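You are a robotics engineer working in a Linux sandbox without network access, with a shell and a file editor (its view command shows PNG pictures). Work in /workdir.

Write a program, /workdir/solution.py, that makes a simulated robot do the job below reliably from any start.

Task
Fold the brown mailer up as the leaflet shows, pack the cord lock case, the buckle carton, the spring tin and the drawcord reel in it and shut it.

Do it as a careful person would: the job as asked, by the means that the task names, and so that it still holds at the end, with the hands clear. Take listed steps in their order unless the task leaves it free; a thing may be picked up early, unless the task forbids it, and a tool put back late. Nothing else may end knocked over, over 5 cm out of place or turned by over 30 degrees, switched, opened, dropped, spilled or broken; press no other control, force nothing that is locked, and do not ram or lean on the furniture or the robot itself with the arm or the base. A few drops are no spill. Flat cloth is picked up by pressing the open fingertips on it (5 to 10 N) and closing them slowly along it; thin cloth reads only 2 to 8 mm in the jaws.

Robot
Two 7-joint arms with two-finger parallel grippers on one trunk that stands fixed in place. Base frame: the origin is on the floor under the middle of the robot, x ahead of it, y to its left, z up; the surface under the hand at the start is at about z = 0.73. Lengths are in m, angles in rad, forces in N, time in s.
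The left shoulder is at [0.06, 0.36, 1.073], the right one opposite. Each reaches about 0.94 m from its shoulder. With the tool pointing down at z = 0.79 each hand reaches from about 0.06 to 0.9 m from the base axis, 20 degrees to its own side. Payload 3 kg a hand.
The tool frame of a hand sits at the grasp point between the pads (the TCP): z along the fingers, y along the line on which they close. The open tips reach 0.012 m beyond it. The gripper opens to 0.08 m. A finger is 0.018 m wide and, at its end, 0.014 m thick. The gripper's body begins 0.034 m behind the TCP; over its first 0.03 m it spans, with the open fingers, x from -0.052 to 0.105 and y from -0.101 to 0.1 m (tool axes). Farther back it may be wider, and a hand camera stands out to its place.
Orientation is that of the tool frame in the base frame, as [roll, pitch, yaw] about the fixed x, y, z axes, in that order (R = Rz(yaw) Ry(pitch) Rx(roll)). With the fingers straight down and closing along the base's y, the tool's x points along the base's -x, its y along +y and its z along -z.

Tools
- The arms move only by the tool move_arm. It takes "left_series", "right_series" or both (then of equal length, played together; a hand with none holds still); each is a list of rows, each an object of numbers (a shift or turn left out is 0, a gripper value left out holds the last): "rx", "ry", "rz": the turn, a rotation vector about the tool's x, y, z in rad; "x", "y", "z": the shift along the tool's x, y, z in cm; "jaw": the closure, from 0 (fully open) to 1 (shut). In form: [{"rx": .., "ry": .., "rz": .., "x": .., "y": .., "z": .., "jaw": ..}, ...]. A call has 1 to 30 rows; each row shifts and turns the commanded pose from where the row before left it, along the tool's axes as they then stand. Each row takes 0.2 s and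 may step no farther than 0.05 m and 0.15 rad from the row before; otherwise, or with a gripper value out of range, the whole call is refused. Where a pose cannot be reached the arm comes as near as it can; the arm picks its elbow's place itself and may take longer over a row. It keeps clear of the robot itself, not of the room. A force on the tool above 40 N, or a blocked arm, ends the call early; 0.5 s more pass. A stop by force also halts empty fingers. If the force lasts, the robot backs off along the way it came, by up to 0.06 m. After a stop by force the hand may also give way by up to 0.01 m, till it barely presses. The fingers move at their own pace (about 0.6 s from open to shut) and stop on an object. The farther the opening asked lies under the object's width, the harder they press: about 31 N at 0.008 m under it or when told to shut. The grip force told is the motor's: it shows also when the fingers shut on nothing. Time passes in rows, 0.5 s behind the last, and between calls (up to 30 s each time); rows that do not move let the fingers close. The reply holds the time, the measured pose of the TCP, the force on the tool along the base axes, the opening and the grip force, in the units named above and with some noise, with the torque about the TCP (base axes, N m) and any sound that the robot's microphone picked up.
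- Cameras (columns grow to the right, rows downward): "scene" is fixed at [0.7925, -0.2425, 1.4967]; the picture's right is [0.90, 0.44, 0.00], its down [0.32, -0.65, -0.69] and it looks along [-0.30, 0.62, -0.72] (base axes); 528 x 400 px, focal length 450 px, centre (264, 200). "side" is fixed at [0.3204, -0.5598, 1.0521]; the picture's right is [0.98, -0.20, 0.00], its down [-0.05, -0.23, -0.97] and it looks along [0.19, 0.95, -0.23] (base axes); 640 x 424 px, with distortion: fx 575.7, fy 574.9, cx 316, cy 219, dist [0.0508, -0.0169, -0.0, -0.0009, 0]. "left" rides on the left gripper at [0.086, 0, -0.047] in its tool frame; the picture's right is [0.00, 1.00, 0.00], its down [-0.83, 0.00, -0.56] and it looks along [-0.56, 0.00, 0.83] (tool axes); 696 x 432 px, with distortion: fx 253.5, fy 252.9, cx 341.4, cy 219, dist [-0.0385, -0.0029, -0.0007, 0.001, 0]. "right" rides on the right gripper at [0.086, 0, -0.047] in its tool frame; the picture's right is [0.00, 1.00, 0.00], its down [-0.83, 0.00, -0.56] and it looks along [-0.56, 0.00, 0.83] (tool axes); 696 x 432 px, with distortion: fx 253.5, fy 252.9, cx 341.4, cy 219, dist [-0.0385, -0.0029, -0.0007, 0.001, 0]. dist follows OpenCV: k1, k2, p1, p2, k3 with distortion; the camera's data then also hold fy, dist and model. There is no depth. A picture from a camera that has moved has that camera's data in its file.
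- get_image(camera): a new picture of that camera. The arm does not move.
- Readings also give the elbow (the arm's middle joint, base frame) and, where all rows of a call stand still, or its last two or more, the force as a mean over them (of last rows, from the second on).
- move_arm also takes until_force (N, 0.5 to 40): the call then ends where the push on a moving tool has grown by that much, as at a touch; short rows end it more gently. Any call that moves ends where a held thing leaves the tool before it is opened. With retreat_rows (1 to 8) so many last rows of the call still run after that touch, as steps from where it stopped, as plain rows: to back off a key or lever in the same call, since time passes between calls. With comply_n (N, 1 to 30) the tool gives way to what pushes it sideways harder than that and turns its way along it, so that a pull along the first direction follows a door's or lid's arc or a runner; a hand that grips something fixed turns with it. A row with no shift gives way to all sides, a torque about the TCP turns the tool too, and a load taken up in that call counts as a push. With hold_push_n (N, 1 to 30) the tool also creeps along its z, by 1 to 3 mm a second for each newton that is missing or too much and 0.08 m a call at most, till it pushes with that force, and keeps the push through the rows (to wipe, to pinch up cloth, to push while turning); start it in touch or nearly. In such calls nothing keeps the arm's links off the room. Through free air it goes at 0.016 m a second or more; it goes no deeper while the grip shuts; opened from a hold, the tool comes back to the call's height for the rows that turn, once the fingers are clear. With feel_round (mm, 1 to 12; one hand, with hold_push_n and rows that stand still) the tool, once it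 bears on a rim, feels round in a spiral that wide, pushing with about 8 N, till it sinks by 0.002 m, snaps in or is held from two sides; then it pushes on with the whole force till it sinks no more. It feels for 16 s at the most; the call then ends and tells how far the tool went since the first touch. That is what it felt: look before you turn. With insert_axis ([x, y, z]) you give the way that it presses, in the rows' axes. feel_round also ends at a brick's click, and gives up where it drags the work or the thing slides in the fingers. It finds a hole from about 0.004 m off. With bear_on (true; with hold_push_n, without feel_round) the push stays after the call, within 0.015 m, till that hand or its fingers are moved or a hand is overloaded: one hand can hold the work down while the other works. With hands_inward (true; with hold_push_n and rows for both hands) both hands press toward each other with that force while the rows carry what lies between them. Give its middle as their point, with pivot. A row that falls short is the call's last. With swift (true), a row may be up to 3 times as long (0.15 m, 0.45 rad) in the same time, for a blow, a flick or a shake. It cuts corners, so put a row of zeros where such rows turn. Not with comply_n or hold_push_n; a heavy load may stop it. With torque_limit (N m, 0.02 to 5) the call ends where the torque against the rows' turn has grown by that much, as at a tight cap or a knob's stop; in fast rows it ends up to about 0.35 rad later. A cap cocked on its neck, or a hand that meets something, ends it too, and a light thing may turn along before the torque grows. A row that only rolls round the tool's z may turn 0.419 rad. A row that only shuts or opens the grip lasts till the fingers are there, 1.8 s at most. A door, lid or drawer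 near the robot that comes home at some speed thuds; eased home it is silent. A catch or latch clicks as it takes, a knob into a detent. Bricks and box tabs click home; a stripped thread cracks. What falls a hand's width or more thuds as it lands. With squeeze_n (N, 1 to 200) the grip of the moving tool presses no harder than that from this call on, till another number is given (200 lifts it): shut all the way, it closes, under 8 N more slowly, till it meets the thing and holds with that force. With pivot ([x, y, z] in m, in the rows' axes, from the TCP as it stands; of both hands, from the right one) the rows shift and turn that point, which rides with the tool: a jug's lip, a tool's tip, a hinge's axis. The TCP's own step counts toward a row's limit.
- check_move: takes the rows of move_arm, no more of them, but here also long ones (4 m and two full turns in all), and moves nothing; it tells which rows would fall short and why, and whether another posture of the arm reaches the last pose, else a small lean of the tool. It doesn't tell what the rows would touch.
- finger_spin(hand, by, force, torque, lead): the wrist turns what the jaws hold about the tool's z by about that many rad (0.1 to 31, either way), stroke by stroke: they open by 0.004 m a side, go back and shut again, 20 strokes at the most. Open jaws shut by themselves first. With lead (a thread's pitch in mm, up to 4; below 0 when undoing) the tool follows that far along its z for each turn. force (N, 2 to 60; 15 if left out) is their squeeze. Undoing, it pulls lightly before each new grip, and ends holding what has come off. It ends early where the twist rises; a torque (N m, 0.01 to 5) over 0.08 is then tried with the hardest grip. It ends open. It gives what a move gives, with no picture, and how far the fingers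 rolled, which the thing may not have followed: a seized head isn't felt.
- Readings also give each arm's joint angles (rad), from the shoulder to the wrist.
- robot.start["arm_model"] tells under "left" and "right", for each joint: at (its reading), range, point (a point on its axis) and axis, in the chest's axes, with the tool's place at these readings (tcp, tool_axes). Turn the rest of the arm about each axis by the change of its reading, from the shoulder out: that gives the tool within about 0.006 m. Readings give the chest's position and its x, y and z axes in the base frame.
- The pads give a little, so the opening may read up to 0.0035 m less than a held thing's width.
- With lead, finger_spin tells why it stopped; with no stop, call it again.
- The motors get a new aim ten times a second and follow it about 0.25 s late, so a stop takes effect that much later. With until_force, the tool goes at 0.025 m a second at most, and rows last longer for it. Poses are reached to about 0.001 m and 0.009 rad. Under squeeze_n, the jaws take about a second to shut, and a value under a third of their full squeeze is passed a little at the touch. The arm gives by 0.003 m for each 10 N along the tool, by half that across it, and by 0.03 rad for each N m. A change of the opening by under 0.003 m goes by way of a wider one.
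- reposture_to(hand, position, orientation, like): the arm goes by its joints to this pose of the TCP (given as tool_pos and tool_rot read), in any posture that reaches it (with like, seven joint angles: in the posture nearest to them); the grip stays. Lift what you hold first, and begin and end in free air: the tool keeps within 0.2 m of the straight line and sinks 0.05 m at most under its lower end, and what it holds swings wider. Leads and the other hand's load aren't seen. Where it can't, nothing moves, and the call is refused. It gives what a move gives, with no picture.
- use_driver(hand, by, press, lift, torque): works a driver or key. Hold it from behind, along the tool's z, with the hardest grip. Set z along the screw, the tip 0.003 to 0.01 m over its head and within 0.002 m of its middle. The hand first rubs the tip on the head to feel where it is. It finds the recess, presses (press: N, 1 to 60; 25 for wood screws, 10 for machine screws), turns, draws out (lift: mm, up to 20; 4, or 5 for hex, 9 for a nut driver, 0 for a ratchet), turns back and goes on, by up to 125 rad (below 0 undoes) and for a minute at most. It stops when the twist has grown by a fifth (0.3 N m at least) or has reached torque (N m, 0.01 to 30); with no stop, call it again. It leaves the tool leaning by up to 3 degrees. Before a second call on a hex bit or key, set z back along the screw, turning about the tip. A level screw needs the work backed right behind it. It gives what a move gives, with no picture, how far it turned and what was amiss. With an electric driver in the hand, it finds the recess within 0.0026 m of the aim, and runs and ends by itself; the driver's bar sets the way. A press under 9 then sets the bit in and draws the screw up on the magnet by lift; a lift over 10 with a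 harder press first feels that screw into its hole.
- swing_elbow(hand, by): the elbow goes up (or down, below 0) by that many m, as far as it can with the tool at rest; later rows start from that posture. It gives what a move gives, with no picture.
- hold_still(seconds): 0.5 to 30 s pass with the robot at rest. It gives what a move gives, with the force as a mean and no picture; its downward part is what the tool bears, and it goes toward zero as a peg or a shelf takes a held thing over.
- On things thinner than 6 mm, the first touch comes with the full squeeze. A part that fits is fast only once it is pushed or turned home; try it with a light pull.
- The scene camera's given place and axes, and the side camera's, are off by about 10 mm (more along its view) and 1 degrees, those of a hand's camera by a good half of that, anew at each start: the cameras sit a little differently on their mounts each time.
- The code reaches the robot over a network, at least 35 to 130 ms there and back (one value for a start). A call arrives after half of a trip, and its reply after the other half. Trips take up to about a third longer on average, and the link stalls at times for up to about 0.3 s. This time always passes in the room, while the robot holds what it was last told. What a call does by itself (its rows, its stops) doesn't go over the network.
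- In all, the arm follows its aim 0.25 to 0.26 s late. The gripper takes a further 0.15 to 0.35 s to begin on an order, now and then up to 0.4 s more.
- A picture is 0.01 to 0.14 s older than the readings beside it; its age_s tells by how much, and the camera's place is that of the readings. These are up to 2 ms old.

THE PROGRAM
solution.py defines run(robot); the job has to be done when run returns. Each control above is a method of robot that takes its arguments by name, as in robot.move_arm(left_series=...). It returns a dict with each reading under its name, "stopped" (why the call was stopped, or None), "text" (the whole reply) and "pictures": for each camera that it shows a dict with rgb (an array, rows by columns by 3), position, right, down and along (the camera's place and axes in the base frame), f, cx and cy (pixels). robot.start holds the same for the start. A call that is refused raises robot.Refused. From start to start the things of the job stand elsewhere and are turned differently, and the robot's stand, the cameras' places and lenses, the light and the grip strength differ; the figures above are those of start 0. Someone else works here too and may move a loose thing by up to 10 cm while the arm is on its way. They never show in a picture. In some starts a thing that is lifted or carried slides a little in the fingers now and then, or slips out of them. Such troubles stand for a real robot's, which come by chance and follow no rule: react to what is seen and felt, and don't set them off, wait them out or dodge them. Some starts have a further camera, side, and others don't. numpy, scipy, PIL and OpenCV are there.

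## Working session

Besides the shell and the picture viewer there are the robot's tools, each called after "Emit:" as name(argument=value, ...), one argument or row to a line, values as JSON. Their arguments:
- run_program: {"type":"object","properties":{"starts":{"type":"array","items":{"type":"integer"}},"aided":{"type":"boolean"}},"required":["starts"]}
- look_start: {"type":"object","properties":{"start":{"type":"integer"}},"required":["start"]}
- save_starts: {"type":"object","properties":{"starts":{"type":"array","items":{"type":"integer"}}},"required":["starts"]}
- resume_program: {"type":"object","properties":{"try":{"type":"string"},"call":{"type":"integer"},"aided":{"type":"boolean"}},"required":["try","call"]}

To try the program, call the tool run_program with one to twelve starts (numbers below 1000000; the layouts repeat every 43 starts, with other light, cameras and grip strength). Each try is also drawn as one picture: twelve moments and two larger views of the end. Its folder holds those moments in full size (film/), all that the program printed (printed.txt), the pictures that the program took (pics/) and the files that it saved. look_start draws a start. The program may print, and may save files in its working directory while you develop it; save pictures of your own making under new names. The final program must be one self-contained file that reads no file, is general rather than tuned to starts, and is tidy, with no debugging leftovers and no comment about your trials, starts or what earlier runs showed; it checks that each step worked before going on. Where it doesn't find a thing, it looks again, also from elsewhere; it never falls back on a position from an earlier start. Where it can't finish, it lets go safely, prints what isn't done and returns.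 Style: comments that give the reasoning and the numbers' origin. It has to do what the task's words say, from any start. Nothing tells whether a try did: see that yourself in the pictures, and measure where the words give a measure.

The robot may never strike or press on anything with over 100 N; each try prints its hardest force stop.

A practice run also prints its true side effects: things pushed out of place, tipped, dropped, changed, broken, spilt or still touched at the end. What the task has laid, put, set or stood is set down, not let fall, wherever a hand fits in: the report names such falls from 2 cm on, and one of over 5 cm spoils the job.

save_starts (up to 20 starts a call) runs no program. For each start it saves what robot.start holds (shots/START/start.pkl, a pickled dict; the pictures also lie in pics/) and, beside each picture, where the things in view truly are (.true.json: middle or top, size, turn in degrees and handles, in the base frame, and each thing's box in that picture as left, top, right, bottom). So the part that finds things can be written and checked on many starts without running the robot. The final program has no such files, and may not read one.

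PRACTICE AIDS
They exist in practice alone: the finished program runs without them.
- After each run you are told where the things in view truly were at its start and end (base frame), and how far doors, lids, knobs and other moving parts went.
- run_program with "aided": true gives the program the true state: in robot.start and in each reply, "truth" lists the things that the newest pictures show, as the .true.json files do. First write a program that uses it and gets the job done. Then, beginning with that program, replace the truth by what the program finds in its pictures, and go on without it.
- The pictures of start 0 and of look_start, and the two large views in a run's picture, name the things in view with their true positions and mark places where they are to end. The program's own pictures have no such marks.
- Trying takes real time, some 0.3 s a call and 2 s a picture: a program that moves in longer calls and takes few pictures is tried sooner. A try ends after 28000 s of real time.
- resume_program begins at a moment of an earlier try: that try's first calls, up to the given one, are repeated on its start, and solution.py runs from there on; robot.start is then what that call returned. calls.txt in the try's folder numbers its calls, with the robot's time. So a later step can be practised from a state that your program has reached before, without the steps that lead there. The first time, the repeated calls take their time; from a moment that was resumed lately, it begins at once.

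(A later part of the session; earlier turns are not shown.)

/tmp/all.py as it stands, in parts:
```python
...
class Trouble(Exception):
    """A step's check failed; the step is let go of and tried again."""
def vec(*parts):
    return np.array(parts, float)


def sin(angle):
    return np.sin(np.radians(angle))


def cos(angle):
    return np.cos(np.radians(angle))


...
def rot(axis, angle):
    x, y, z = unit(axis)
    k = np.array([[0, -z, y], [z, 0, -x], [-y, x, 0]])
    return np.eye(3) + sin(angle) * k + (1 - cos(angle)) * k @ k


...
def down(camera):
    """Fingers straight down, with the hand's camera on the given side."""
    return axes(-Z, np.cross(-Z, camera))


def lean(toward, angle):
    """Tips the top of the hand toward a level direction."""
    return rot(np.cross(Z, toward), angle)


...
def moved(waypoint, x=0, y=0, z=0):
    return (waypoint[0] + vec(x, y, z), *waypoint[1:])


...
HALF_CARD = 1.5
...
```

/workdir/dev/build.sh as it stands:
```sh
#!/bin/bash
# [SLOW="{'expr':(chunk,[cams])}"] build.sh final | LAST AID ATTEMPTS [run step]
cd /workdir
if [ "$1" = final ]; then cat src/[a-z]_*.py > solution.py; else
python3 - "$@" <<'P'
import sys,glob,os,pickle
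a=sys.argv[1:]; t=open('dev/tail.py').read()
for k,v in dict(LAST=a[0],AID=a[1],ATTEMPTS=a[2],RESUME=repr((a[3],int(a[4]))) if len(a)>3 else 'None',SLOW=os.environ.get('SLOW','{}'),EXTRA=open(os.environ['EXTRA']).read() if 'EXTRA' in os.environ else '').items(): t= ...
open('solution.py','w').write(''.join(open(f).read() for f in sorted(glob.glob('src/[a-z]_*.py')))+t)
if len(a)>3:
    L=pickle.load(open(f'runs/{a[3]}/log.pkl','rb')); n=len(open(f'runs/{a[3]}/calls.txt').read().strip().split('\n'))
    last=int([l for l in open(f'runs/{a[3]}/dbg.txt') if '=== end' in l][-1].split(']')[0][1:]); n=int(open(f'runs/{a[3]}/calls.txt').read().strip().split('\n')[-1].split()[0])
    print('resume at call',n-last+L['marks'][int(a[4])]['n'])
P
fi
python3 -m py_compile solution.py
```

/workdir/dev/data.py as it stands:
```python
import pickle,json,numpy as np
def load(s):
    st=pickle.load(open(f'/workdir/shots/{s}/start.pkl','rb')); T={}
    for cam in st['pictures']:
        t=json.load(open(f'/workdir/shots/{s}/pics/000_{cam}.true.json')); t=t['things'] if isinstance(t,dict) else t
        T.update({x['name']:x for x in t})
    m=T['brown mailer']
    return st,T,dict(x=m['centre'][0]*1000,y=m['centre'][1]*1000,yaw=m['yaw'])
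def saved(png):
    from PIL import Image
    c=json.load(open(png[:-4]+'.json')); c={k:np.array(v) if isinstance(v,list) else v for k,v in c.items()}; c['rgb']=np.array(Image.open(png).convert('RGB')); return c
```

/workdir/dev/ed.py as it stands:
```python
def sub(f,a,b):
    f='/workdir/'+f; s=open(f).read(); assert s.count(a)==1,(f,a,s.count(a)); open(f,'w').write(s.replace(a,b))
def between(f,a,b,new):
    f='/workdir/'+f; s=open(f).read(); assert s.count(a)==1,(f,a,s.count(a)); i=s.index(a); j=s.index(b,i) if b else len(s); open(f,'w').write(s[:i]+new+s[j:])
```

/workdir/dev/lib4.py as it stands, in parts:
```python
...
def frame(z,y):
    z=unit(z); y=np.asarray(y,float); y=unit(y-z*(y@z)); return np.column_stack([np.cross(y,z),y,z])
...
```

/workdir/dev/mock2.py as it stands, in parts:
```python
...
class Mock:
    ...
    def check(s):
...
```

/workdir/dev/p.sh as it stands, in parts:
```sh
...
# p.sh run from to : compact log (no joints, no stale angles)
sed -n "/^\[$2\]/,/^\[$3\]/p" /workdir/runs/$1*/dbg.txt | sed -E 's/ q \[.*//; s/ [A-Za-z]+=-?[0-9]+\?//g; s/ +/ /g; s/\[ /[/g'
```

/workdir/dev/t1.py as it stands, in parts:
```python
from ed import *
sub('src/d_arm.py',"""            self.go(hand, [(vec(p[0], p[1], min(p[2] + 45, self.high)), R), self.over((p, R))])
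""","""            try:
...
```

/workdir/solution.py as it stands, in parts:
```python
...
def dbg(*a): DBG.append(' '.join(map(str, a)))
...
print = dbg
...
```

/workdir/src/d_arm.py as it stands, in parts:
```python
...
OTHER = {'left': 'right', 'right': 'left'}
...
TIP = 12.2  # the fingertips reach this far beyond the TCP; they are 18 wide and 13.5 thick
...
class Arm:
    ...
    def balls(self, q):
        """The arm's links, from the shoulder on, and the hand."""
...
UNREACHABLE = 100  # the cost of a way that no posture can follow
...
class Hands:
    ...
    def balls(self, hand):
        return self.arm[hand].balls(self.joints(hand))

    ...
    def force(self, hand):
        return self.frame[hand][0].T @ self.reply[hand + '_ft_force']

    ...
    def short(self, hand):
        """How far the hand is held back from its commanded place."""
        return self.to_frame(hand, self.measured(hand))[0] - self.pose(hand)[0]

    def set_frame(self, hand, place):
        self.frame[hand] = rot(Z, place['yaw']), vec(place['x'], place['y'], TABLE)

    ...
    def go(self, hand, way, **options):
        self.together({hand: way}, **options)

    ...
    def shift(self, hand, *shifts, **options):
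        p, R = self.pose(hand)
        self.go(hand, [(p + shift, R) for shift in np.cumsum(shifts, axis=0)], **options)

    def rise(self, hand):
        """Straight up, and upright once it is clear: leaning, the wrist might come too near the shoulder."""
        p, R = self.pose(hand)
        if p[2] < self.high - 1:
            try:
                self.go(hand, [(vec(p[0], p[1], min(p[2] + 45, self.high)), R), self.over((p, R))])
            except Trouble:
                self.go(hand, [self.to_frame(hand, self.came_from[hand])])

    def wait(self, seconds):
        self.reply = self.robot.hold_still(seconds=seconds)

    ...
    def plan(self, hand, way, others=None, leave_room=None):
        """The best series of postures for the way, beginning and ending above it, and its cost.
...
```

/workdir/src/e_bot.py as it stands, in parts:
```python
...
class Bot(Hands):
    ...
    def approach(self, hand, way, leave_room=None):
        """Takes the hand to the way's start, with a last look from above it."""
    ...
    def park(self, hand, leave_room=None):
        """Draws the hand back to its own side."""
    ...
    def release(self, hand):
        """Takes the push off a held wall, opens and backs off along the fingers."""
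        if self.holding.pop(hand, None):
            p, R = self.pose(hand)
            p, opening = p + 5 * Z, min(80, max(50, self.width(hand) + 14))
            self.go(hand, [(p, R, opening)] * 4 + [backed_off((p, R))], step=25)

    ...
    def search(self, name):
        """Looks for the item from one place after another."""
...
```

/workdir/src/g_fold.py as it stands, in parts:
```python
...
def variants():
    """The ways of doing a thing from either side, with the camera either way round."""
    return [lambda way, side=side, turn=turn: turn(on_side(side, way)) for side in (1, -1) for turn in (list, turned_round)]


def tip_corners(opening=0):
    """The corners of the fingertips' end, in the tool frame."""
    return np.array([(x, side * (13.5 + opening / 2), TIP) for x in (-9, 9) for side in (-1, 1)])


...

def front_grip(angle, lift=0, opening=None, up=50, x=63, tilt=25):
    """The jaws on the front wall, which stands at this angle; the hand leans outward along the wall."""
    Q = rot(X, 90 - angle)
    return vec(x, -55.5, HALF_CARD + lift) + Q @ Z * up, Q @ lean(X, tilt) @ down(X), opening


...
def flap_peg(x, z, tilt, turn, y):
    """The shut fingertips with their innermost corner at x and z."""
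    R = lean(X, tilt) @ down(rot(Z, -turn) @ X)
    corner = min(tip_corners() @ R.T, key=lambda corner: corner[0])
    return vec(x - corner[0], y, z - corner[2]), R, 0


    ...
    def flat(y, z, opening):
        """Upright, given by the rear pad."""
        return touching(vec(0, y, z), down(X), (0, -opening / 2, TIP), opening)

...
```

```bash
cd /workdir; for r in 057_start8 057_start3 056_start8 056_start10 056_start20; do echo "--- $r"; sed -n '/=== 2 /,/=== 3 /p' runs/$r/dbg.txt | sed -E 's/ q \[.*//; s/ [A-Za-z]+=-?[0-9]+\?//g; s/ +/ /g; s/\[ /[/g' | grep -E "raise_front|LOOK|raising" | head -14; done
```

```text
--- 057_start8
[14] === 2 raising the front wall t=27 real 83
[16] LOOK l 1.00 err(0.9,-0.0) -0.4 
[18] raise_front:1332 l [-60 28 23] e [0.6 0.1 -0.6] F [-0.7 0.6 0.1] w 60.3 | M(-1,0,1) y0 t0
[19] raise_front:1334 l [-60 28 11] e [0.7 0.2 6.6] F [0.8 -4.8 21.3] w 59.9 | M(-1,0,1) y0 t0
[22] LOOK r 0.89 err(0.9,0.6) -0.3 
[24] raise_front:1336 r [48 -133 17] e [0.4 -0.3 0.4] F [-0.1 -0.7 -1. ] w 36.5 | M(-1,-1,1) y0 t0
[25] raise_front:1337 r [48 -122 13] e [0.4 -2.9 0.6] F [0.5 -4.9 0.6] w 36.0 | M(-1,-1,1) y0 t0
[26] raise_front:1346 r [48 -116 18] e [-0.5 0.3 -0.4] F [0.3 -0.4 0. ] w 36.5 | M(-1,4,1) y2 t0
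[27] raise_front:1347 r [48 -58 54] e [-0. -0.7 -0. ] F [0. 0.2 0.5] w 36.5 | M(-1,4,1) y1 t0
[29] raise_front:1349 r [48 -141 41] e [0.6 -1.1 -0.4] F [-0.8 -0.9 -0.1] w 36.5 | M(-1,4,1) y1 t0
[30] raise_front:1350 r [48 -141 200] e [-0.7 -0.1 0.3] F [-0.4 0.2 -0.5] w 36.5 | M(-1,4,1) y1 t0
[31] LOOK r 0.95 err(0.3,0.2) 0.3 F1(+1)
raising the front wall: the front stands at 1 degrees
[39] LOOK lr 0.98 err(0.9,0.7) 0.3 F-0(-0)
--- 057_start3
[25] === 2 raising the front wall t=54 real 126
[27] LOOK r 0.99 err(-1.5,-0.7) -0.4 
[29] raise_front:1332 r [-75 66 23] e [0.1 -0.7 1.3] F [0. 0.4 0. ] w 59.9 | M(1,1,1) y0 t0
[30] raise_front:1334 r [-75 66 11] e [1.1 -0.8 6.7] F [0.6 4.2 13.4] w 59.9 | M(1,-0,2) y0 t0
[32] LOOK l 0.99 err(-0.4,-0.1) -0.3 
[34] raise_front:1336 l [48 -133 17] e [-1.3 2. -1. ] F [-0.5 0.4 0.3] w 36.1 | M(0,0,2) y0 t0
[35] raise_front:1337 l [48 -122 13] e [0. -2.3 1.2] F [0.3 -4.6 0.3] w 35.8 | M(0,0,2) y0 t0
[36] raise_front:1346 l [48 -116 18] e [1.4 -2.3 -0. ] F [3.7 -7.1 -1.1] w 36.6 | F=9 M(2,3,6) y1 t2
[37] raise_front:1347 l [48 -58 54] e [-0.6 -2.3 1.2] F [1.5 -3. 2.9] w 35.9 | F=97 M(2,4,2) y2 t0
[39] raise_front:1349 l [48 -141 41] e [1. -0.3 -1. ] F [-0.2 0.7 -0.3] w 36.1 | F=54 M(1,3,2) y2 t0
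[40] raise_front:1350 l [48 -141 200] e [0.3 0.6 2.1] F [0.3 0.1 -0.7] w 36.1 | F=54 M(1,3,2) y2 t0
[41] LOOK l 0.98 err(0.3,-0.1) -0.2 F54(+0)
[44] raise_front:1354 r [-100 66 200] e [-1.4 0.2 1.5] F [0.4 -0.5 0.8] w 73.4 | F=54 M(2,4,2) y1 t0
--- 056_start8
[14] === 2 raising the front wall t=27 real 53
[16] LOOK l 0.92 err(0.9,-0.1) -0.4 
[18] raise_front:1309 l [-75 70 23] e [0.7 -0.2 -0.8] F [-0.6 -0.2 0.8] w 70.0 | M(-1,0,1) y0 t0
[19] raise_front:1311 l [-75 70 11] e [-0.2 -0.3 6.4] F [2.7 -5.6 20. ] w 69.9 | M(-1,0,2) y0 t0
[21] LOOK r 0.92 err(0.9,0.3) -0.3 
[23] raise_front:1313 r [35 -132 17] e [0.7 -0. 0.6] F [0.7 -0.4 0.2] w 0.1 | M(-1,-0,2) y0 t0
[24] raise_front:1314 r [35 -121 13] e [0.6 -3. 0.1] F [1.6 -4.3 1.5] w 0.1 | M(-1,-0,2) y0 t0
[26] raise_front:1323 r [35 -116 18] e [1.9 -4.2 -1.2] F [3.1 -8.7 -2.5] w 0.1 | F=10 M(-0,3,2) y1 t1
[27] raise_front:1324 r [35 -58 54] e [-0. -2. 0.6] F [0. -3. 3.6] w 0.1 | F=95 M(-0,5,1) y2 t0
[29] raise_front:1326 r [35 -141 41] e [0.9 -0.6 -0.6] F [0.4 -0. 0.5] w 0.1 | F=53 M(-0,5,2) y1 t0
[30] raise_front:1327 r [35 -141 200] e [0.6 -1.7 -1.4] F [1. 0.7 0.7] w 0.1 | F=53 M(-1,5,2) y1 t0
[31] LOOK r 0.97 err(0.6,0.2) 0.5 F54(+1)
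[34] raise_front:1331 l [-100 70 200] e [-0.3 -0.2 -0.8] F [0.4 0.2 0.3] w 79.8 | F=53 M(-0,1,1) y2 t0
--- 056_start10
[14] === 2 raising the front wall t=25 real 53
[16] LOOK l 0.91 err(0.3,-2.3) 0.3 
[18] raise_front:1309 l [-40 35 23] e [-0. -0.6 0.4] F [-0.6 -0.2 1. ] w 70.5 | M(-0,2,1) y-0 t0
[19] raise_front:1311 l [-40 35 11] e [0.2 0.4 6.6] F [-3.8 -7. 22.2] w 70.5 | M(-0,2,1) y-0 t0
[22] LOOK r 0.99 err(1.6,-0.5) 0.3 
[24] raise_front:1313 r [35 -132 17] e [-0.2 -0.9 0. ] F [-0. -0.1 -0.5] w 0.1 | M(-2,1,1) y-0 t0
[25] raise_front:1314 r [35 -121 13] e [0.3 -2. 0.1] F [2.4 -3.9 1.5] w 0.1 | M(-1,2,1) y-0 t0
[27] raise_front:1323 r [35 -115 18] e [1.3 -1.5 -0.7] F [0.4 0.8 -0.3] w 0.1 | M(-1,3,1) y1 t0
[28] raise_front:1324 r [35 -58 54] e [1.3 -1.2 -1.2] F [-0.2 -0.5 0.1] w 0.1 | M(-1,3,1) y1 t0
[30] raise_front:1326 r [35 -141 41] e [0.5 -1. -0.3] F [0.1 0.8 -0.5] w 0.1 | M(-1,3,1) y1 t0
[31] raise_front:1327 r [35 -141 200] e [0.8 -0.9 -0.1] F [-0.7 -0.5 -0.4] w 0.1 | M(-1,3,1) y1 t0
[32] LOOK r 0.99 err(1.5,-0.3) -0.1 F0(-0)
raising the front wall: the front stands at 0 degrees
[40] LOOK lr 1.00 err(0.6,-0.9) -0.2 F0(-0)
--- 056_start20
[25] === 2 raising the front wall t=56 real 78
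[27] LOOK l 0.97 err(-0.3,0.4) -0.2 
[29] raise_front:1309 l [-75 70 23] e [-1.2 0.7 0.6] F [0.3 -0.4 -0.5] w 70.3 | M(0,-0,1) y0 t0
[30] raise_front:1311 l [-75 70 11] e [-0.4 0.1 6.6] F [-0.4 -4.4 17.4] w 70.4 | M(0,-0,2) y0 t0
[32] LOOK r 0.99 err(-0.3,0.5) -0.2 
[34] raise_front:1313 r [35 -132 17] e [0.2 -1.3 -0.8] F [-0.2 0.9 0.4] w 0.0 | M(0,-1,2) y0 t0
[35] raise_front:1314 r [35 -121 13] e [0.9 -2.6 0.2] F [-0.2 -4.9 1.8] w 0.0 | M(1,1,1) y0 t0
[37] raise_front:1323 r [35 -116 18] e [2.1 -4.1 -0.7] F [2.6 -6.5 -0.8] w 0.0 | F=8 M(2,5,2) y2 t0
[38] raise_front:1324 r [35 -58 54] e [0.6 -0.5 -0.9] F [-1.3 0.3 0.5] w 0.0 | M(2,6,1) y2 t0
[40] raise_front:1326 r [35 -141 41] e [0.8 0.4 -0.6] F [0.7 0.8 -0.4] w 0.0 | M(2,6,1) y2 t0
[41] raise_front:1327 r [35 -141 200] e [1.6 -0.4 -0.2] F [0.5 -0.1 0.6] w 0.0 | M(2,6,1) y2 t0
[42] LOOK r 0.98 err(-0.9,0.2) 0.2 F-0(-0)
raising the front wall: the front stands at -0 degrees
[49] LOOK lr 1.00 err(-0.8,0.5) 0.5 F-1(-1)
```

```bash
cd /workdir; python3 - <<'P'
import re,glob
for d in sorted(glob.glob('runs/05[2-6]_*')):
    try: t=open(d+'/dbg.txt').read()
    except: continue
    m=re.search(r'=== 2 .*?(?:=== 3|=== end)',t,re.S)
    if not m: continue
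    L=[l for l in m[0].split('\n') if 'raise_front' in l]
    hold=None
    for i,l in enumerate(L):
        p=re.search(r' ([lr]) \[\s*(-?\d+)\s+(-?\d+)\s+(-?\d+)\] e \[(.*?)\] F \[(.*?)\] w (\S+) \|(.*?)q',l)
        x,y,z=map(int,p.group(2,3,4))
        if z==11 and y>0: hold=(p[1],x,y,' '.join(p[6].split()))
        if z==18 and y<-100:
            nx=re.search(r'\|(.*?)q',L[i+1])[1] if i+1<len(L) else ''
            print(d[5:],hold,'push x',x,y,'F',' '.join(p[6].split()),p[8].strip(),'->',nx.split()[0] if nx else '')
P
```

```text
052_start1 ('l', 35, 35, '-2.4 -5.4 21.7') push x 35 -117 F -0.3 -9.4 -0.8 F=9 M(0,5,1) y0 t0 -> F=96
052_start3 ('r', -35, 35, '-1.3 4.3 11.4') push x -35 -116 F 1.1 -13.4 -1. F=11 M(2,2,3) y0 t1 -> F=102
053_start1 ('l', 35, 35, '-3.7 -1.4 18.6') push x 35 -116 F 0.3 -11.9 -1.3 F=10 M(1,5,2) y-1 t1 -> F=97
053_start14 ('r', 35, 35, '4.1 -2.6 19.2') push x 35 -116 F -0.2 -14.4 -1. F=11 M(-1,4,2) y-1 t0 -> F=99
053_start18 ('r', 35, 35, '4.9 -3.6 17.9') push x 35 -115 F -1.6 -10.4 -1.8 F=10 M(-2,5,3) y-1 t1 -> F=96
053_start22 ('r', 35, 35, '1.4 -2.7 12.5') push x 35 -116 F -0.9 -9.3 -2.5 F=8 M(1,4,3) y-0 t1 -> F=97
053_start3 ('r', -35, 35, '-1.3 5.3 11.8') push x -35 -117 F 0.6 -12.2 -1. F=11 M(2,2,3) y1 t2 -> F=102
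053_start4 ('r', -35, 35, '6.2 1.5 15.2') push x -37 -120 F -0.9 -6. -0.4 B=3 F=3 M(-1,5,4) y0 t3 -> M(-0,1,1)
053_start4 ('r', -35, 35, '3.4 0.2 13.5') push x -35 -116 F -1.8 -10.1 -0.2 F=8 M(-2,5,2) y-1 t0 -> M(-2,5,1)
053_start4 ('r', -35, 35, '1.7 0.1 11.3') push x -35 -116 F -1.3 -10.3 -1.5 F=8 M(-1,4,3) y0 t1 -> F=96
053_start8 ('l', -30, 66, '2.1 -6.1 22.2') push x 35 -116 F 0.4 -8. -1.4 F=10 M(-0,3,3) y0 t1 -> F=97
056_start10 ('l', -40, 35, '-3.8 -7. 22.2') push x 35 -115 F 0.4 0.8 -0.3 M(-1,3,1) y1 t0 -> M(-1,3,1)
056_start10 ('l', -40, 35, '-1.3 -7.1 21.6') push x 35 -114 F -0.3 -7. -1.8 F=8 M(-0,6,1) y2 t0 -> M(-0,6,1)
056_start18 ('l', -90, 70, '0.3 -5. 20.7') push x -35 -115 F 2.2 -10.5 -1.7 F=11 M(1,5,3) y0 t1 -> F=97
056_start20 ('l', -75, 70, '-0.4 -4.4 17.4') push x 35 -116 F 2.6 -6.5 -0.8 F=8 M(2,5,2) y2 t0 -> M(2,6,1)
056_start20 ('l', -75, 70, '1.2 -4.2 18.9') push x 35 -116 F 2.2 -7. -1.7 F=9 M(2,4,3) y1 t1 -> F=93
056_start26 ('l', -35, 35, '-4.3 -5.8 18.2') push x -35 -116 F 1.6 -10.9 -1.8 F=9 M(1,4,3) y0 t1 -> F=97
056_start8 ('l', -75, 70, '2.7 -5.6 20.') push x 35 -116 F 3.1 -8.7 -2.5 F=10 M(-0,3,2) y1 t1 -> F=95
```

```bash
cd /workdir; sed -n '/=== 4 /,/=== 5 /p' runs/057_start3/dbg.txt | sed -E 's/ +/ /g; s/\[ /[/g' | head -14; echo; sed -n '/=== 4 /,/=== 5 /p' runs/056_start8/dbg.txt | sed -E 's/ +/ /g; s/\[ /[/g' | head -14; python3 - <<'P'
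import pickle
s=pickle.load(open('/workdir/shots/0/start.pkl','rb'))
print(s['arm_model']['left']['range'])
P
```

```text
[96] === 4 raising the back wall t=214 real 385
[97] swing r cost 1.4 [1.8 0.2 -1. 2.3 0.3 0.7 -0.9] 
[98] LOOK r 1.00 err(-0.1,-3.1) -0.1 
[99] approach:948 r [168 0 55] e [0.3 1.2 0.7] F [-0.6 -0.2 0.1] w 79.3 | L=3? B=18 F=69 M(0,3,19) y0 t18 q [1.25 0.49 -0.37 2.32 1.32 0.36 -1.86]
[100] raise_back:1491 r [168 0 20] e [0.3 -1. 0.8] F [0.6 0.3 0.5] w 79.3 | L=3? B=18 F=69 M(0,-1,3) y0 t1 q [1.21 0.58 -0.31 2.26 1.45 0.35 -1.98]
[101] raise_back:1492 r [168 0 6] e [-0.5 -0.2 11.4] F [2. -5.3 31.5] w 78.8 | L=3? B=18 F=69 M(0,0,2) y0 t0 q [1.2 0.6 -0.3 2.25 1.46 0.34 -1.99]
[102] swing:830 l [-195 126 200] e [0.6 -0.8 -0.3] F [0.1 -0.6 0.4] w 69.9 | L=3? B=18 F=69 M(0,0,2) y0 t0 q [-0.08 0.04 0.05 2.43 -0.01 0.67 -1.59]
[103] swing l cost 0.6 [0.5 0.5 -0.2 1.7 0.1 0.9 0.3] 
[104] LOOK l 0.98 err(0.6,-0.3) -0.0 L0(-3)
[105] approach:948 l [40 274 100] e [-0.7 -2.1 0.6] F [0.3 -0.2 -0.1] w 0.0 | B=18? F=69 M(-1,0,2) y0 t0 q [0.42 0.81 -0.12 1.45 0.18 1.14 0.21]
[107] raise_back:1501 l [0 18 66] e [0.3 0.4 1.4] F [0.6 -0.3 1.3] w 0.0 | B=14 F=69 M(-1,-3,2) y0 t0 q [0.45 0.45 -0.07 2.23 0.27 1.06 0.15]
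[108] raise_back:1502 l [0 12 60] e [-0. -0.4 0.3] F [-0.2 -0.2 0.1] w 0.0 | B=14 F=69 M(-1,-2,2) y0 t0 q [0.45 0.45 -0.07 2.25 0.27 1.04 0.15]
[110] raise_back:1505 l [40 191 185] e [-0.1 -0.5 0.4] F [-0.6 0.7 -0.7] w 0.0 | B=14? F=69 M(-1,-2,2) y0 t0 q [0.43 0.5 -0.09 1.75 0.16 1.23 0.25]
[111] raise_back:1506 l [40 191 294] e [0.7 -0.1 -0.1] F [0.7 -0.1 -0.4] w 0.0 | B=14 F=69 M(-1,-2,2) y0 t0 q [0.49 0.18 -0.11 1.97 0.02 1. 0.36]

[66] === 4 raising the back wall t=154 real 263
[67] swing r cost 0.9 [0.4 -0.1 0.2 2.6 0. 0.6 -0.9] 
[68] LOOK r 1.00 err(0.3,-1.2) -0.0 
[69] approach:924 r [168 0 55] e [-1.1 -0.2 0.9] F [0.1 -0.4 -0.1] w 79.7 | B=18 L=4? F=68 M(-0,1,19) y0 t18 q [0.09 0.41 0.58 2.57 0.81 0.04 -1.74]
[70] raise_back:1462 r [168 0 20] e [0. -0.6 -0.4] F [0.4 0.1 0. ] w 79.7 | B=18 L=4? F=68 M(-0,-2,3) y0 t1 q [0.06 0.56 0.6 2.53 0.79 -0.06 -1.78]
[71] raise_back:1463 r [168 0 6] e [0.3 -0.3 11.2] F [1.2 -7.9 31.6] w 79.7 | B=18 L=4? F=68 M(-0,-2,2) y0 t0 q [0.06 0.57 0.6 2.53 0.79 -0.07 -1.78]
[72] swing:806 l [-196 124 200] e [-0.9 0.1 0.8] F [0.2 0. 0. ] w 69.7 | B=18 L=4? F=68 M(-0,-2,2) y0 t0 q [0.05 0.06 0.12 2.4 -0.02 0.68 -1.38]
[73] swing l cost 0.5 [0.6 0.7 -0.2 1.5 0.1 1. 0.4] 
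[74] LOOK l 0.99 err(1.3,1.1) 0.0 
[75] approach:924 l [40 275 98] e [-0. -0.8 -0.4] F [-0.2 0.3 -0.1] w 0.1 | B=18? F=68 M(-1,-0,2) y-0 t0 q [0.49 0.97 -0.06 1.16 0.17 1.25 0.36]
[76] raise_back:1471 l [40 275 48] e [0.8 0.1 -0.3] F [0.9 -0.4 0.4] w 0.1 | B=18? F=68 M(-1,-0,2) y-0 t0 q [0.49 1.07 -0.05 1.12 0.17 1.2 0.36]
[77] pic B=18? F=68 M(-1,-0,2) y-0 t0
[78] raise_back:1471 l [40 256 83] e [-0.1 0.4 0.2] F [-0. 1.6 0.8] w 0.1 | B=18? L=3 F=68? M(-1,-1,1) y-0 t0 q [0.51 0.97 -0.09 1.2 0.21 1.26 0.35]
[79] pic B=18? L=3 F=68? M(-1,-1,2) y-0 t0
[[-2.86234, 2.86234], [-1.72788, 1.72788], [-2.86234, 2.86234], [0.10472, 3.03687], [-2.86234, 2.86234], [-0.57596, 3.12414], [-3.64774, 2.07694]]
```

```bash
cd /workdir; git init -q 2>/dev/null; git add src >/dev/null 2>&1; git -c user.name=a -c user.email=a@b commit -qm "state after 057" 2>&1 | tail -1; cd dev; cat ed.py; python3 - <<'P'
from ed import *
between('src/g_fold.py','def tip_corners(','def front_grip(','''# The corners of the shut fingertips' end, in the tool frame.
TIP_CORNERS = np.array([(x, y, TIP) for x in (-9, 9) for y in (-13.5, 13.5)])


def wedge(turn, roll, tilt, y, z):
    """The shut fingertips before the front wall, with their foremost corner at y and their lowest at z."""
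    R = rot(X, tilt) @ rot(Y, roll) @ rot(Z, turn) @ down(-Y)
    corners = TIP_CORNERS @ R.T
    return vec(35, y - corners[:, 1].max(), z - corners[:, 2].min()), R, 0


def raise_front(bot):
    """One hand holds the blank down; the other works its fingertips under the front wall's edge.

    The fingertips are too blunt to slip under card that lies flat. So one is pressed against the edge (at
    y = -113) and carries it up by friction as the hand rolls; the hand then swivels the other in below it.
    """
    if bot.state.get('front', 0) > 40:
        return
    start = wedge(-8, 0, 2, -124, 20)
    wriggle = [wedge(*w) for w in ((-8, 5, 3, -109.5, 0), (-8, 11, 5, -109, 0), (0, 11, 6, -109, 0), (8, 11, 7, -108.5, 0),
                                   (8, 8, 15, -107.5, 0), (8, 4, 24, -105, 0), (4, 0, 25, -102, 3))]
    push = [wedge(0, 0, 25, -55.5 - 48 * cos(a) - HALF_CARD * sin(a), 48 * sin(a) - 7.6) for a in range(20, 106, 5)]
    work = [start, *wriggle, push[8], push[-1], moved(push[2], y=-30, z=10)]
    # The holding fingertips touch at z = 18, behind the rising wall. Out of line with the push, they let the blank swivel.
    holds = [(abs(x - 35) / 8, turn([(vec(x, y, z), lean(away, 25) @ down(away), 70) for z in (50, 23, 14)]))
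             for x, y, away in ((35, 35, Y), (35, 68, X), (35, 68, -X), (75, 68, X), (0, 35, Y), (-30, 68, -X), (-75, 68, -X))
             for turn in (list, turned_round)]
    options = []
    for worker, holder in OTHER.items():
        bot.set_frame(worker, bot.state)
        bot.set_frame(holder, bot.state)
        for variant in variants():
            q, cost = bot.plan(worker, variant(work))
            if cost < UNREACHABLE:
                swept = bot.arm[worker].balls(q)
                options += [(cost + swivel + bot.plan(holder, variant(hold), None, swept)[1], worker, variant, variant(hold), swept)
                            for swivel, hold in holds]
    if not options:
        raise Trouble('the front wall is out of reach')
    _, worker, variant, hold, swept = min(options, key=lambda option: option[0])
    bot.info = worker, round(_), hold[0][0][:2]
    holder = OTHER[worker]
    bot.approach(holder, hold, swept)
    bot.holding[holder] = 'base'
    bot.go(holder, hold[1:], step=9)
    bot.press(holder, 28)
    # Leaning, it has pushed the blank along; drawn back a little, it is ready to take the other hand's push.
    bot.shift(holder, -1.5 * Y)
    bot.approach(worker, variant(work))
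    bot.go(worker, variant([wedge(-8, 0, 2, -121, 4)]), step=8)
    bot.go(worker, variant([wedge(-8, 0, 2, -120, 0)] * 2 + [wedge(-8, 0, 2, -109.5, 0)]), step=2, again=0)
    # Where the edge is as seen, it holds the hand back by 3 mm; the rest is what the look was off by.
    off = bot.short(worker)[1] + 3
    for _ in range(3):
        if off < 1.2:
            break
        bot.shift(worker, 2 * Y, step=2, again=0)
        wriggle = [moved(w, y=2) for w in wriggle]
        off = bot.short(worker)[1] + 3
    bot.go(worker, variant([moved(w, y=off) for w in wriggle]), step=1.5, turn=0.035, again=0)
    bot.go(worker, variant(push), step=6)
    bot.wait(3)
    bot.go(worker, variant(push[::-3] + [moved(push[2], y=-30, z=10)]), step=15)
    bot.rise(worker)
    bot.check(worker, {'front': (55, 35, 80)})
    bot.park(worker)
    bot.release(holder)
    bot.rise(holder)


''')
sub('src/g_fold.py','corner = min(tip_corners() @ R.T','corner = min(TIP_CORNERS @ R.T')
sub('src/d_arm.py','''    def rise(self, hand):''','''    def press(self, hand, newtons):
        """Sinks till the hand bears on the work with about this force; the arm gives by 1 mm for each 3 N or so."""
        for _ in range(4):
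            missing = newtons - self.force(hand)[2]
            if missing < 3:
                return
            self.shift(hand, -min(5, missing / 3.3) * Z, 0 * Z, step=3)

    def rise(self, hand):''')
P
cat mock2.py | head -80; cat all.sh
```

```text
bash: line 275: git: command not found
def sub(f,a,b):
    f='/workdir/'+f; s=open(f).read(); assert s.count(a)==1,(f,a,s.count(a)); open(f,'w').write(s.replace(a,b))
def between(f,a,b,new):
    f='/workdir/'+f; s=open(f).read(); assert s.count(a)==1,(f,a,s.count(a)); i=s.index(a); j=s.index(b,i) if b else len(s); open(f,'w').write(s[:i]+new+s[j:])
"""kinematics-only check of src/ over the layouts: mock2.py [-v] starts..."""
import sys,glob,time,os
os.environ['OMP_NUM_THREADS']=os.environ['OPENBLAS_NUM_THREADS']='1'
from data import *
exec(compile(''.join(open(f).read() for f in sorted(glob.glob('/workdir/src/[a-z]_*.py'))),'/workdir/solution.py','exec'))
cv2.setNumThreads(1)
np.set_printoptions(precision=1,suppress=True,linewidth=200)
VERB='-v' in sys.argv
class Mock:
    class Refused(Exception): pass
    def __init__(s,n):
        s.st,s.T,s.m=load(n); st=s.st; s.arm={h:Arm(st['arm_model'][h],st['chest position'],st['chest axes']) for h in OTHER}
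        s.q={h:np.array([st[h+'_joint angles']]) for h in OTHER}; s.w={h:.08 for h in OTHER}; s.t=0; s.cmd={h:[x[0] for x in s.arm[h].forward(s.q[h])[:2]] for h in OTHER}
        s.start=dict(st,**s.reply()); s.reset(); s.bot=None
    def reset(s): s.near={}; s.g=s.c=999; s.cost=0; s.slack=9; s.jump=0; s.swung=0
    def reply(s):
        r=dict(stopped=None,text='click click',clock=s.t)
        for h,a in s.arm.items():
            p,R,_,_=a.forward(s.q[h]); r.update({h+'_tool_pos':p[0]/1000,h+'_tool_rot':Rotation.from_matrix(R[0]).as_euler('xyz'),h+'_ft_force':[0,0,0],h+'_width':s.w[h],h+'_joint angles':s.q[h][0]})
        return r
    def check(s):
        B={h:s.arm[h].balls(s.q[h]) for h in OTHER}; g=gap(B['left'],B['right'])[0]; c=min(s.bot.room.clearance(some(b,0,-3))[0] for b in B.values())
        s.g=min(s.g,g); s.c=min(s.c,c); s.slack=min(s.slack,*[np.minimum(s.q[h]-a.low,a.high-s.q[h]).min() for h,a in s.arm.items()])
        if VERB and min(g,c)<12:
            f=sys._getframe(1)
            while f.f_code.co_name in('go','grip','shift','rise','together','move_arm','reposture_to','swing','approach'): f=f.f_back
            key=(f.f_code.co_name,f.f_lineno,'arm' if g<c else 'room'); b=B['left']; wl=s.bot.room.wall-b[0][0,:,1]-b[1]
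            D=np.linalg.norm(B['left'][0][0][:,None]-B['right'][0][0],axis=2)-b[1][:,None]-b[1]
            if min(g,c)<s.near.get(key,(12,))[0]: s.near[key]=(round(min(g,c)),tuple(map(int,np.unravel_index(D.argmin(),D.shape))) if g<c else ('wall',int(wl.argmin()),round(wl.min())),s.q['left'][0],s.q['right'][0])
    def move_arm(s,left_series=None,right_series=None,**kw):
        S={h:x for h,x in(('left',left_series),('right',right_series)) if x}
        for i in range(max(map(len,S.values()))):
            for h,x in S.items():
                row=x[i]; p,R=s.cmd[h]; d=np.array([row.get(c,0) for c in'xyz'])*10; rv=[row.get('r'+c,0) for c in'xyz']
                assert np.linalg.norm(d)<=50 and np.linalg.norm(rv)<=.15
                s.cmd[h]=p+R@d,R@Rotation.from_rotvec(rv).as_matrix(); q,_=s.arm[h].solve(s.q[h],*s.cmd[h],10); s.jump=max(s.jump,np.abs(q-s.q[h]).max()); s.q[h]=q
                if 'jaw' in row: s.w[h]=.08*(1-row['jaw'])
            s.t+=.2; s.check()
        s.t+=.6; return s.reply()
    def reposture_to(s,hand,position,orientation,like):
        s.cmd[hand]=np.array(position)*1000,Rotation.from_euler('xyz',orientation).as_matrix(); q0=s.q[hand]; q1,_=s.arm[hand].solve(np.array([like]),*s.cmd[hand],10)
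        for u in np.linspace(0,1,12): s.q[hand]=q0+(q1-q0)*u; s.check()
        s.t+=3; s.cost=max(s.cost,s.bot.lastcost); return s.reply()
    def swing_elbow(s,hand,by):
        a=s.arm[hand]; s.swung+=1; h=lambda q:a.forward(q)[2][0,3,2]; h0=h(s.q[hand])
        for _ in range(60):
            c=[a.solve(s.q[hand]+d*vec(.02,0,-.02,0,0,0,0),*s.cmd[hand],10)[0] for d in(1,-1)]; q=max(c,key=h)
            if h(q)<=h(s.q[hand]) or h(q)>h0+by*1000: break
            s.q[hand]=q
        return s.reply()
    def hold_still(s,seconds): s.t+=seconds; return s.reply()
_Bot=Bot
class Bot(_Bot):
    def plan(s,*a): r=super().plan(*a); s.lastcost=r[1]; return r
    def swing(s,hand,way,leave_room=None):
        if VERB:
            s.rise(hand); others=s.balls(OTHER[hand]); q,c=_Bot.plan(s,hand,way,others,leave_room)
            if c>9 and q is not None:
                a=s.arm[hand]; b=a.balls(q); f=sys._getframe(1)
                while f.f_code.co_name in('approach','pinch'): f=f.f_back
                D=np.linalg.norm(b[0][:,:,None]-others[0][0],axis=3)-b[1][:,None]-others[1]; sl=np.minimum(q-a.low,a.high-q)
                print('      swing',f.f_code.co_name,hand,f'{c:.0f} n{len(q)} slack {sl.min():.2f}@',*np.unravel_index(sl.argmin(),sl.shape),f'q6 {np.abs(q[:,5]).min():.2f} jump {np.abs(np.diff(q,axis=0)).max():.2f} own {a.own_clearance(b).min():.0f}@{a.own_clearance(b).argmin()} room {s.room.clearance(b).min():.0f}@{s.room.clearance(b).argmin()} gap {D.min():.0f}@',*np.unravel_index(D.argmin(),D.shape),q[0],q[len(q)//2])
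        super().swing(hand,way,leave_room)
    def shot(s,hand,picture=None): return super().shot(hand,s.robot.st['pictures'][hand]) if s.robot.t==0 else s.first[hand]
    def look(s,hands,doubt=None):
        for h in hands: s.set_frame(h,s.state)
    def spot(s,name,shots,area):
        if name not in s.items: t=s.robot.T[name]; s.items[name]=dict(x=t['centre'][0]*1000,y=t['centre'][1]*1000,yaw=0 if is_round(name) else t['yaw'])
        return True
    def width(s,hand):
        f=sys._getframe(1); return f.f_locals['grasp'][1] if 'grasp' in f.f_locals else super().width(hand)
still_pinched=lambda *a:None
_shift=shift_item
def shift_item(bot,name,swept): bot.shifts+=name[0]; return _shift(bot,name,swept)
for n in [int(a) for a in sys.argv[1:] if a!='-v']:
    r=Mock(n); bot=r.bot=Bot(r); bot.first={h:bot.shot(h) for h in OTHER}; bot.shifts=''
    find_blank=lambda shots:r.m; fine_fit=lambda *a:(r.m,1); o=''; t0=time.time()
    for i,(name,step) in enumerate(STEPS[:int(os.environ.get('LAST',99))+1]):
        r.reset(); t=r.t; c=time.time()
        try: step(bot)
#!/bin/bash
cd /workdir/dev; python3 mock2.py $(seq 0 2 42) > /tmp/a.txt 2>&1 & python3 mock2.py $(seq 1 2 42) > /tmp/b.txt 2>&1; wait; cat /tmp/a.txt /tmp/b.txt | sort -n
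```

```bash
cd /workdir; mkdir -p bak; cp -r src bak/src_058; cd dev; sed -i "s/'_ft_force':\[0,0,0\]/'_ft_force':[0,0,30]/" mock2.py; tail -8 mock2.py; (LAST=2 ./all.sh > /tmp/all2.txt 2>&1 &) ; cd ..; SLOW="{'fn==\"raise_back\" and n>8':(1,['scene','side'])}" dev/build.sh 4 0 1; grep -l side runs/057_start*/pics/* 2>/dev/null | head -0; for s in 3 4 36 41 8 10 18 20; do ls shots/$s/pics 2>/dev/null | grep -c side.png; done
```

```text
            o+=f' !!{i} {e}'
            if VERB: print(bot.items,bot.room.wall,bot.room.edge); import traceback; print([(f.name,f.lineno) for f in traceback.extract_tb(e.__traceback__)],r.q)
            break
        for k,v in r.near.items(): print('     ',k,v)
        if VERB: print(i,name,f'sim {r.t-t:.0f} cpu {time.time()-c:.1f} cost {r.cost:.1f} gap {r.g:.0f} room {r.c:.0f} slack {r.slack:.2f} jump {r.jump:.2f}')
        bad=(f'c{r.cost:.0f}'*int(r.cost>10)+f'g{r.g:.0f}'*int(r.g<12)+f'r{r.c:.0f}'*int(r.c<5 and i>0)+f's{r.slack:.2f}'*int(r.slack<.03)+f'j{r.jump:.1f}'*int(r.jump>.6)+f'E{r.swung}'*int(r.swung>0))
        if bad: o+=f' {i}:{bad}'
    bot.place=bot.place or ROOM; bot.first_place=bot.first_place or ROOM; print(n,f"X{bot.first_place['x']:.0f}/{bot.place['x']:.0f} Y{bot.place['y']:.0f} sim {r.t:.0f} cpu {time.time()-t0:.0f} [{bot.shifts}]",getattr(bot,'info',''),o,flush=True)
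1
1
1
1
1
1
1
1
```

Emit:
run_program(
  starts=[8,10,18],
  aided=true,
)

```text
start 8: the program ran to its end; ended at 237 s after 164 calls; force stops 0; side effects: none; picture: runs/058_start8/film.png
truly, at the start (base frame, m): brown mailer middle [0.416, 0.18, 0.731], turned -114.0 degrees; cord lock case middle [0.704, 0.323, 0.741], turned 119.0 degrees; brown mailer inside top [0.419, 0.178, 0.733], turned -114.0 degrees; buckle carton middle [0.596, 0.391, 0.74], turned 163.0 degrees; spring tin middle [0.56, 0.487, 0.74], turned -5.0 degrees; drawcord reel middle [0.635, 0.507, 0.74], turned 32.0 degrees; brown mailer right back ear middle [0.444, 0.041, 0.731], turned to 0.0 degrees (shut 90.0, open 0.0); brown mailer right outer wall middle [0.365, 0.068, 0.731], turned to -0.0 degrees (shut 90.0, open 0.0); brown mailer right wall top middle [0.352, 0.039, 0.731], turned to 0.0 degrees (shut 90.0, open 0.0); brown mailer left front ear middle [0.387, 0.318, 0.731], turned to -0.0 degrees (shut 90.0, open 0.0); brown mailer right inner wall middle [0.339, 0.01, 0.731], turned to 0.0 degrees (shut 90.0, open 0.0); brown mailer right lid wing middle [0.526, 0.016, 0.731], turned to 0.0 degrees (shut 90.0, open 0.0); brown mailer back wall middle [0.493, 0.145, 0.731], turned to -0.0 degrees (shut 90.0, open 0.0); brown mailer right front ear middle [0.293, 0.11, 0.731], turned to -0.0 degrees (shut 90.0, open 0.0); brown mailer left inner wall middle [0.492, 0.35, 0.731], turned to 0.0 degrees (shut 90.0, open 0.0); brown mailer left wall top middle [0.479, 0.321, 0.731], turned to 0.0 degrees (shut 90.0, open 0.0)
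truly, at the end (base frame, m): brown mailer middle [0.422, 0.077, 0.732], turned -93.0 degrees; cord lock case middle [0.704, 0.323, 0.741], turned 119.0 degrees; brown mailer inside top [0.426, 0.077, 0.733], turned -93.0 degrees; buckle carton middle [0.596, 0.391, 0.74], turned 163.0 degrees; spring tin middle [0.56, 0.487, 0.74], turned -5.0 degrees; drawcord reel middle [0.635, 0.507, 0.74], turned 32.0 degrees; brown mailer tuck flap middle [0.474, 0.075, 0.89], turned to -0.8 degrees (shut 90.0, open 0.0); brown mailer right lid wing middle [0.498, -0.03, 0.817], turned to 0.2 degrees (shut 90.0, open 0.0); brown mailer lid middle [0.503, 0.073, 0.817], turned to 74.8 degrees (shut 90.0, open 0.0); brown mailer left lid wing middle [0.508, 0.176, 0.817], turned to 0.6 degrees (shut 90.0, open 0.0); brown mailer right front ear middle [0.346, -0.034, 0.755], turned to -0.0 degrees (shut 90.0, open 0.0); brown mailer right inner wall middle [0.413, -0.109, 0.732], turned to 1.0 degrees (shut 90.0, open 0.0); brown mailer right wall top middle [0.415, -0.078, 0.732], turned to -1.0 degrees (shut 90.0, open 0.0); brown mailer right back ear middle [0.494, -0.041, 0.748], turned to 0.0 degrees (shut 90.0, open 0.0); brown mailer right outer wall middle [0.416, -0.045, 0.732], turned to 0.1 degrees (shut 90.0, open 0.0); liner ring middle [0.475, -0.215, 0.75], turned -90.0 degrees
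truly, parts that move: brown mailer right back ear turns from 90 (shut) to 0 (open) degrees: 0 at the start, 0 to 0 on the way, 0 at the end; brown mailer right outer wall turns from 90 (shut) to 0 (open) degrees: -0 at the start, -1.9 to 0.7 on the way, 0.1 at the end; brown mailer right wall top turns from 90 (shut) to 0 (open) degrees: 0 at the start, -1.1 to 0.2 on the way, -1 at the end; brown mailer left front ear turns from 90 (shut) to 0 (open) degrees: -0 at the start, -0 to -0 on the way, 0 at the end; brown mailer right inner wall turns from 90 (shut) to 0 (open) degrees: 0 at the start, 0 to 1.4 on the way, 1 at the end; brown mailer right lid wing turns from 90 (shut) to 0 (open) degrees: 0 at the start, 0 to 0.2 on the way, 0.2 at the end; brown mailer back wall turns from 90 (shut) to 0 (open) degrees: -0 at the start, -0 to 78.7 on the way, 37.3 at the end; brown mailer right front ear turns from 90 (shut) to 0 (open) degrees: -0 at the start, -0 to -0 on the way, -0 at the end
[164] === end t=237 real 402 B=37? L=75 F=56? M(-1,-1,2) y-0

start 10: the program ran to its end; ended at 73 s after 28 calls; force stops 1, the hardest at 40 N; side effects: none; picture: runs/058_start10/film.png
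truly, at the start (base frame, m): brown mailer middle [0.393, 0.119, 0.731], turned -79.0 degrees; cord lock case middle [0.58, 0.456, 0.741], turned 24.0 degrees; brown mailer inside top [0.397, 0.12, 0.733], turned -79.0 degrees; buckle carton middle [0.49, 0.357, 0.74], turned -107.0 degrees; spring tin middle [0.628, 0.312, 0.74], turned 75.0 degrees; drawcord reel middle [0.435, 0.455, 0.74], turned -148.0 degrees; brown mailer right lid wing middle [0.578, 0.05, 0.731], turned to 0.0 degrees (shut 90.0, open 0.0); brown mailer right back ear middle [0.496, 0.023, 0.731], turned to 0.0 degrees (shut 90.0, open 0.0); brown mailer lid middle [0.557, 0.151, 0.731], turned to -0.0 degrees (shut 90.0, open 0.0); brown mailer back wall middle [0.476, 0.135, 0.731], turned to -0.0 degrees (shut 90.0, open 0.0); brown mailer tuck flap middle [0.635, 0.167, 0.731], turned to -0.0 degrees (shut 90.0, open 0.0); brown mailer right outer wall middle [0.416, -0.001, 0.731], turned to -0.0 degrees (shut 90.0, open 0.0); brown mailer right wall top middle [0.423, -0.033, 0.731], turned to 0.0 degrees (shut 90.0, open 0.0); brown mailer right inner wall middle [0.429, -0.064, 0.731], turned to 0.0 degrees (shut 90.0, open 0.0); brown mailer left inner wall middle [0.356, 0.302, 0.731], turned to 0.0 degrees (shut 90.0, open 0.0); brown mailer left wall top middle [0.362, 0.271, 0.731], turned to 0.0 degrees (shut 90.0, open 0.0)
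truly, at the end (base frame, m): brown mailer middle [0.393, 0.117, 0.732], turned -79.0 degrees; cord lock case middle [0.58, 0.456, 0.741], turned 24.0 degrees; brown mailer inside top [0.397, 0.118, 0.733], turned -79.0 degrees; buckle carton middle [0.49, 0.357, 0.74], turned -107.0 degrees; spring tin middle [0.628, 0.312, 0.74], turned 75.0 degrees; drawcord reel middle [0.435, 0.455, 0.74], turned -148.0 degrees; brown mailer back wall middle [0.476, 0.134, 0.732], turned to 0.0 degrees (shut 90.0, open 0.0); brown mailer right back ear middle [0.497, 0.021, 0.732], turned to 0.1 degrees (shut 90.0, open 0.0); brown mailer right outer wall middle [0.417, -0.003, 0.732], turned to 0.0 degrees (shut 90.0, open 0.0); brown mailer lid middle [0.557, 0.15, 0.732], turned to -0.0 degrees (shut 90.0, open 0.0); brown mailer right lid wing middle [0.578, 0.049, 0.732], turned to 0.0 degrees (shut 90.0, open 0.0); brown mailer right wall top middle [0.423, -0.035, 0.732], turned to -0.0 degrees (shut 90.0, open 0.0); brown mailer front wall middle [0.31, 0.101, 0.732], turned to 0.0 degrees (shut 90.0, open 0.0); brown mailer left back ear middle [0.452, 0.246, 0.732], turned to 0.0 degrees (shut 90.0, open 0.0); brown mailer right front ear middle [0.334, -0.011, 0.732], turned to 0.0 degrees (shut 90.0, open 0.0); brown mailer right inner wall middle [0.429, -0.066, 0.732], turned to -0.0 degrees (shut 90.0, open 0.0)
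truly, parts that move: brown mailer right lid wing turns from 90 (shut) to 0 (open) degrees: 0 at the start, 0 to 0 on the way, 0 at the end; brown mailer right back ear turns from 90 (shut) to 0 (open) degrees: 0 at the start, 0 to 0.1 on the way, 0.1 at the end; brown mailer lid turns from 90 (shut) to 0 (open) degrees: -0 at the start, -0 to -0 on the way, -0 at the end; brown mailer back wall turns from 90 (shut) to 0 (open) degrees: -0 at the start, -0 to -0 on the way, 0 at the end; brown mailer tuck flap turns from 90 (shut) to 0 (open) degrees: -0 at the start, -0 to -0 on the way, -0 at the end; brown mailer right outer wall turns from 90 (shut) to 0 (open) degrees: -0 at the start, -0 to -0 on the way, 0 at the end; brown mailer right wall top turns from 90 (shut) to 0 (open) degrees: 0 at the start, 0 to 0 on the way, -0 at the end; brown mailer right inner wall turns from 90 (shut) to 0 (open) degrees: 0 at the start, 0 to 0 on the way, -0 at the end
[28] === end t=73 real 118  M(2,2,2) y-0 t0

start 18: the program ran to its end; ended at 84 s after 37 calls; force stops 2, the hardest at 40 N; side effects: none; picture: runs/058_start18/film.png
truly, at the start (base frame, m): brown mailer middle [0.334, 0.074, 0.731], turned -91.0 degrees; cord lock case middle [0.643, 0.242, 0.741], turned -78.0 degrees; brown mailer inside top [0.338, 0.074, 0.733], turned -91.0 degrees; buckle carton middle [0.492, 0.298, 0.74], turned -152.0 degrees; spring tin middle [0.603, 0.522, 0.74], turned -121.0 degrees; drawcord reel middle [0.393, 0.359, 0.74], turned -154.0 degrees; brown mailer lid middle [0.501, 0.072, 0.731], turned to -0.0 degrees (shut 90.0, open 0.0); brown mailer back wall middle [0.418, 0.073, 0.731], turned to -0.0 degrees (shut 90.0, open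 0.0); brown mailer left lid wing middle [0.503, 0.175, 0.731], turned to 0.0 degrees (shut 90.0, open 0.0); brown mailer tuck flap middle [0.58, 0.071, 0.731], turned to -0.0 degrees (shut 90.0, open 0.0); brown mailer right lid wing middle [0.501, -0.031, 0.731], turned to 0.0 degrees (shut 90.0, open 0.0); brown mailer left back ear middle [0.418, 0.187, 0.731], turned to 0.0 degrees (shut 90.0, open 0.0); brown mailer right back ear middle [0.416, -0.042, 0.731], turned to 0.0 degrees (shut 90.0, open 0.0); brown mailer left outer wall middle [0.335, 0.196, 0.731], turned to -0.0 degrees (shut 90.0, open 0.0); brown mailer left inner wall middle [0.335, 0.26, 0.731], turned to 0.0 degrees (shut 90.0, open 0.0); brown mailer right outer wall middle [0.332, -0.049, 0.731], turned to -0.0 degrees (shut 90.0, open 0.0)
truly, at the end (base frame, m): brown mailer middle [0.334, 0.073, 0.732], turned -91.0 degrees; cord lock case middle [0.643, 0.242, 0.741], turned -78.0 degrees; brown mailer inside top [0.338, 0.073, 0.733], turned -91.0 degrees; buckle carton middle [0.492, 0.298, 0.74], turned -152.0 degrees; spring tin middle [0.605, 0.418, 0.74], turned -121.0 degrees; drawcord reel middle [0.393, 0.359, 0.74], turned -154.0 degrees; brown mailer back wall middle [0.418, 0.072, 0.732], turned to 0.0 degrees (shut 90.0, open 0.0); brown mailer left back ear middle [0.418, 0.186, 0.732], turned to 0.1 degrees (shut 90.0, open 0.0); brown mailer left outer wall middle [0.335, 0.195, 0.732], turned to 0.2 degrees (shut 90.0, open 0.0); brown mailer lid middle [0.501, 0.071, 0.732], turned to -0.0 degrees (shut 90.0, open 0.0); brown mailer left lid wing middle [0.503, 0.175, 0.732], turned to 0.0 degrees (shut 90.0, open 0.0); brown mailer left wall top middle [0.335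, 0.228, 0.732], turned to -0.0 degrees (shut 90.0, open 0.0); brown mailer front wall middle [0.25, 0.074, 0.732], turned to -0.0 degrees (shut 90.0, open 0.0); brown mailer right back ear middle [0.416, -0.042, 0.732], turned to 0.0 degrees (shut 90.0, open 0.0); brown mailer left front ear middle [0.252, 0.188, 0.732], turned to 0.0 degrees (shut 90.0, open 0.0); brown mailer left inner wall middle [0.336, 0.26, 0.732], turned to -0.0 degrees (shut 90.0, open 0.0)
truly, parts that move: brown mailer lid turns from 90 (shut) to 0 (open) degrees: -0 at the start, -0 to -0 on the way, -0 at the end; brown mailer back wall turns from 90 (shut) to 0 (open) degrees: -0 at the start, -0 to -0 on the way, 0 at the end; brown mailer left lid wing turns from 90 (shut) to 0 (open) degrees: 0 at the start, 0 to 0 on the way, 0 at the end; brown mailer tuck flap turns from 90 (shut) to 0 (open) degrees: -0 at the start, -0 to -0 on the way, -0 at the end; brown mailer right lid wing turns from 90 (shut) to 0 (open) degrees: 0 at the start, 0 to 0 on the way, 0 at the end; brown mailer left back ear turns from 90 (shut) to 0 (open) degrees: 0 at the start, 0 to 0.1 on the way, 0.1 at the end; brown mailer right back ear turns from 90 (shut) to 0 (open) degrees: 0 at the start, 0 to 0 on the way, 0 at the end; brown mailer left outer wall turns from 90 (shut) to 0 (open) degrees: -0 at the start, -0 to 0.2 on the way, 0.2 at the end
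[37] === end t=84 real 114  M(0,1,2) y-1 t0
```

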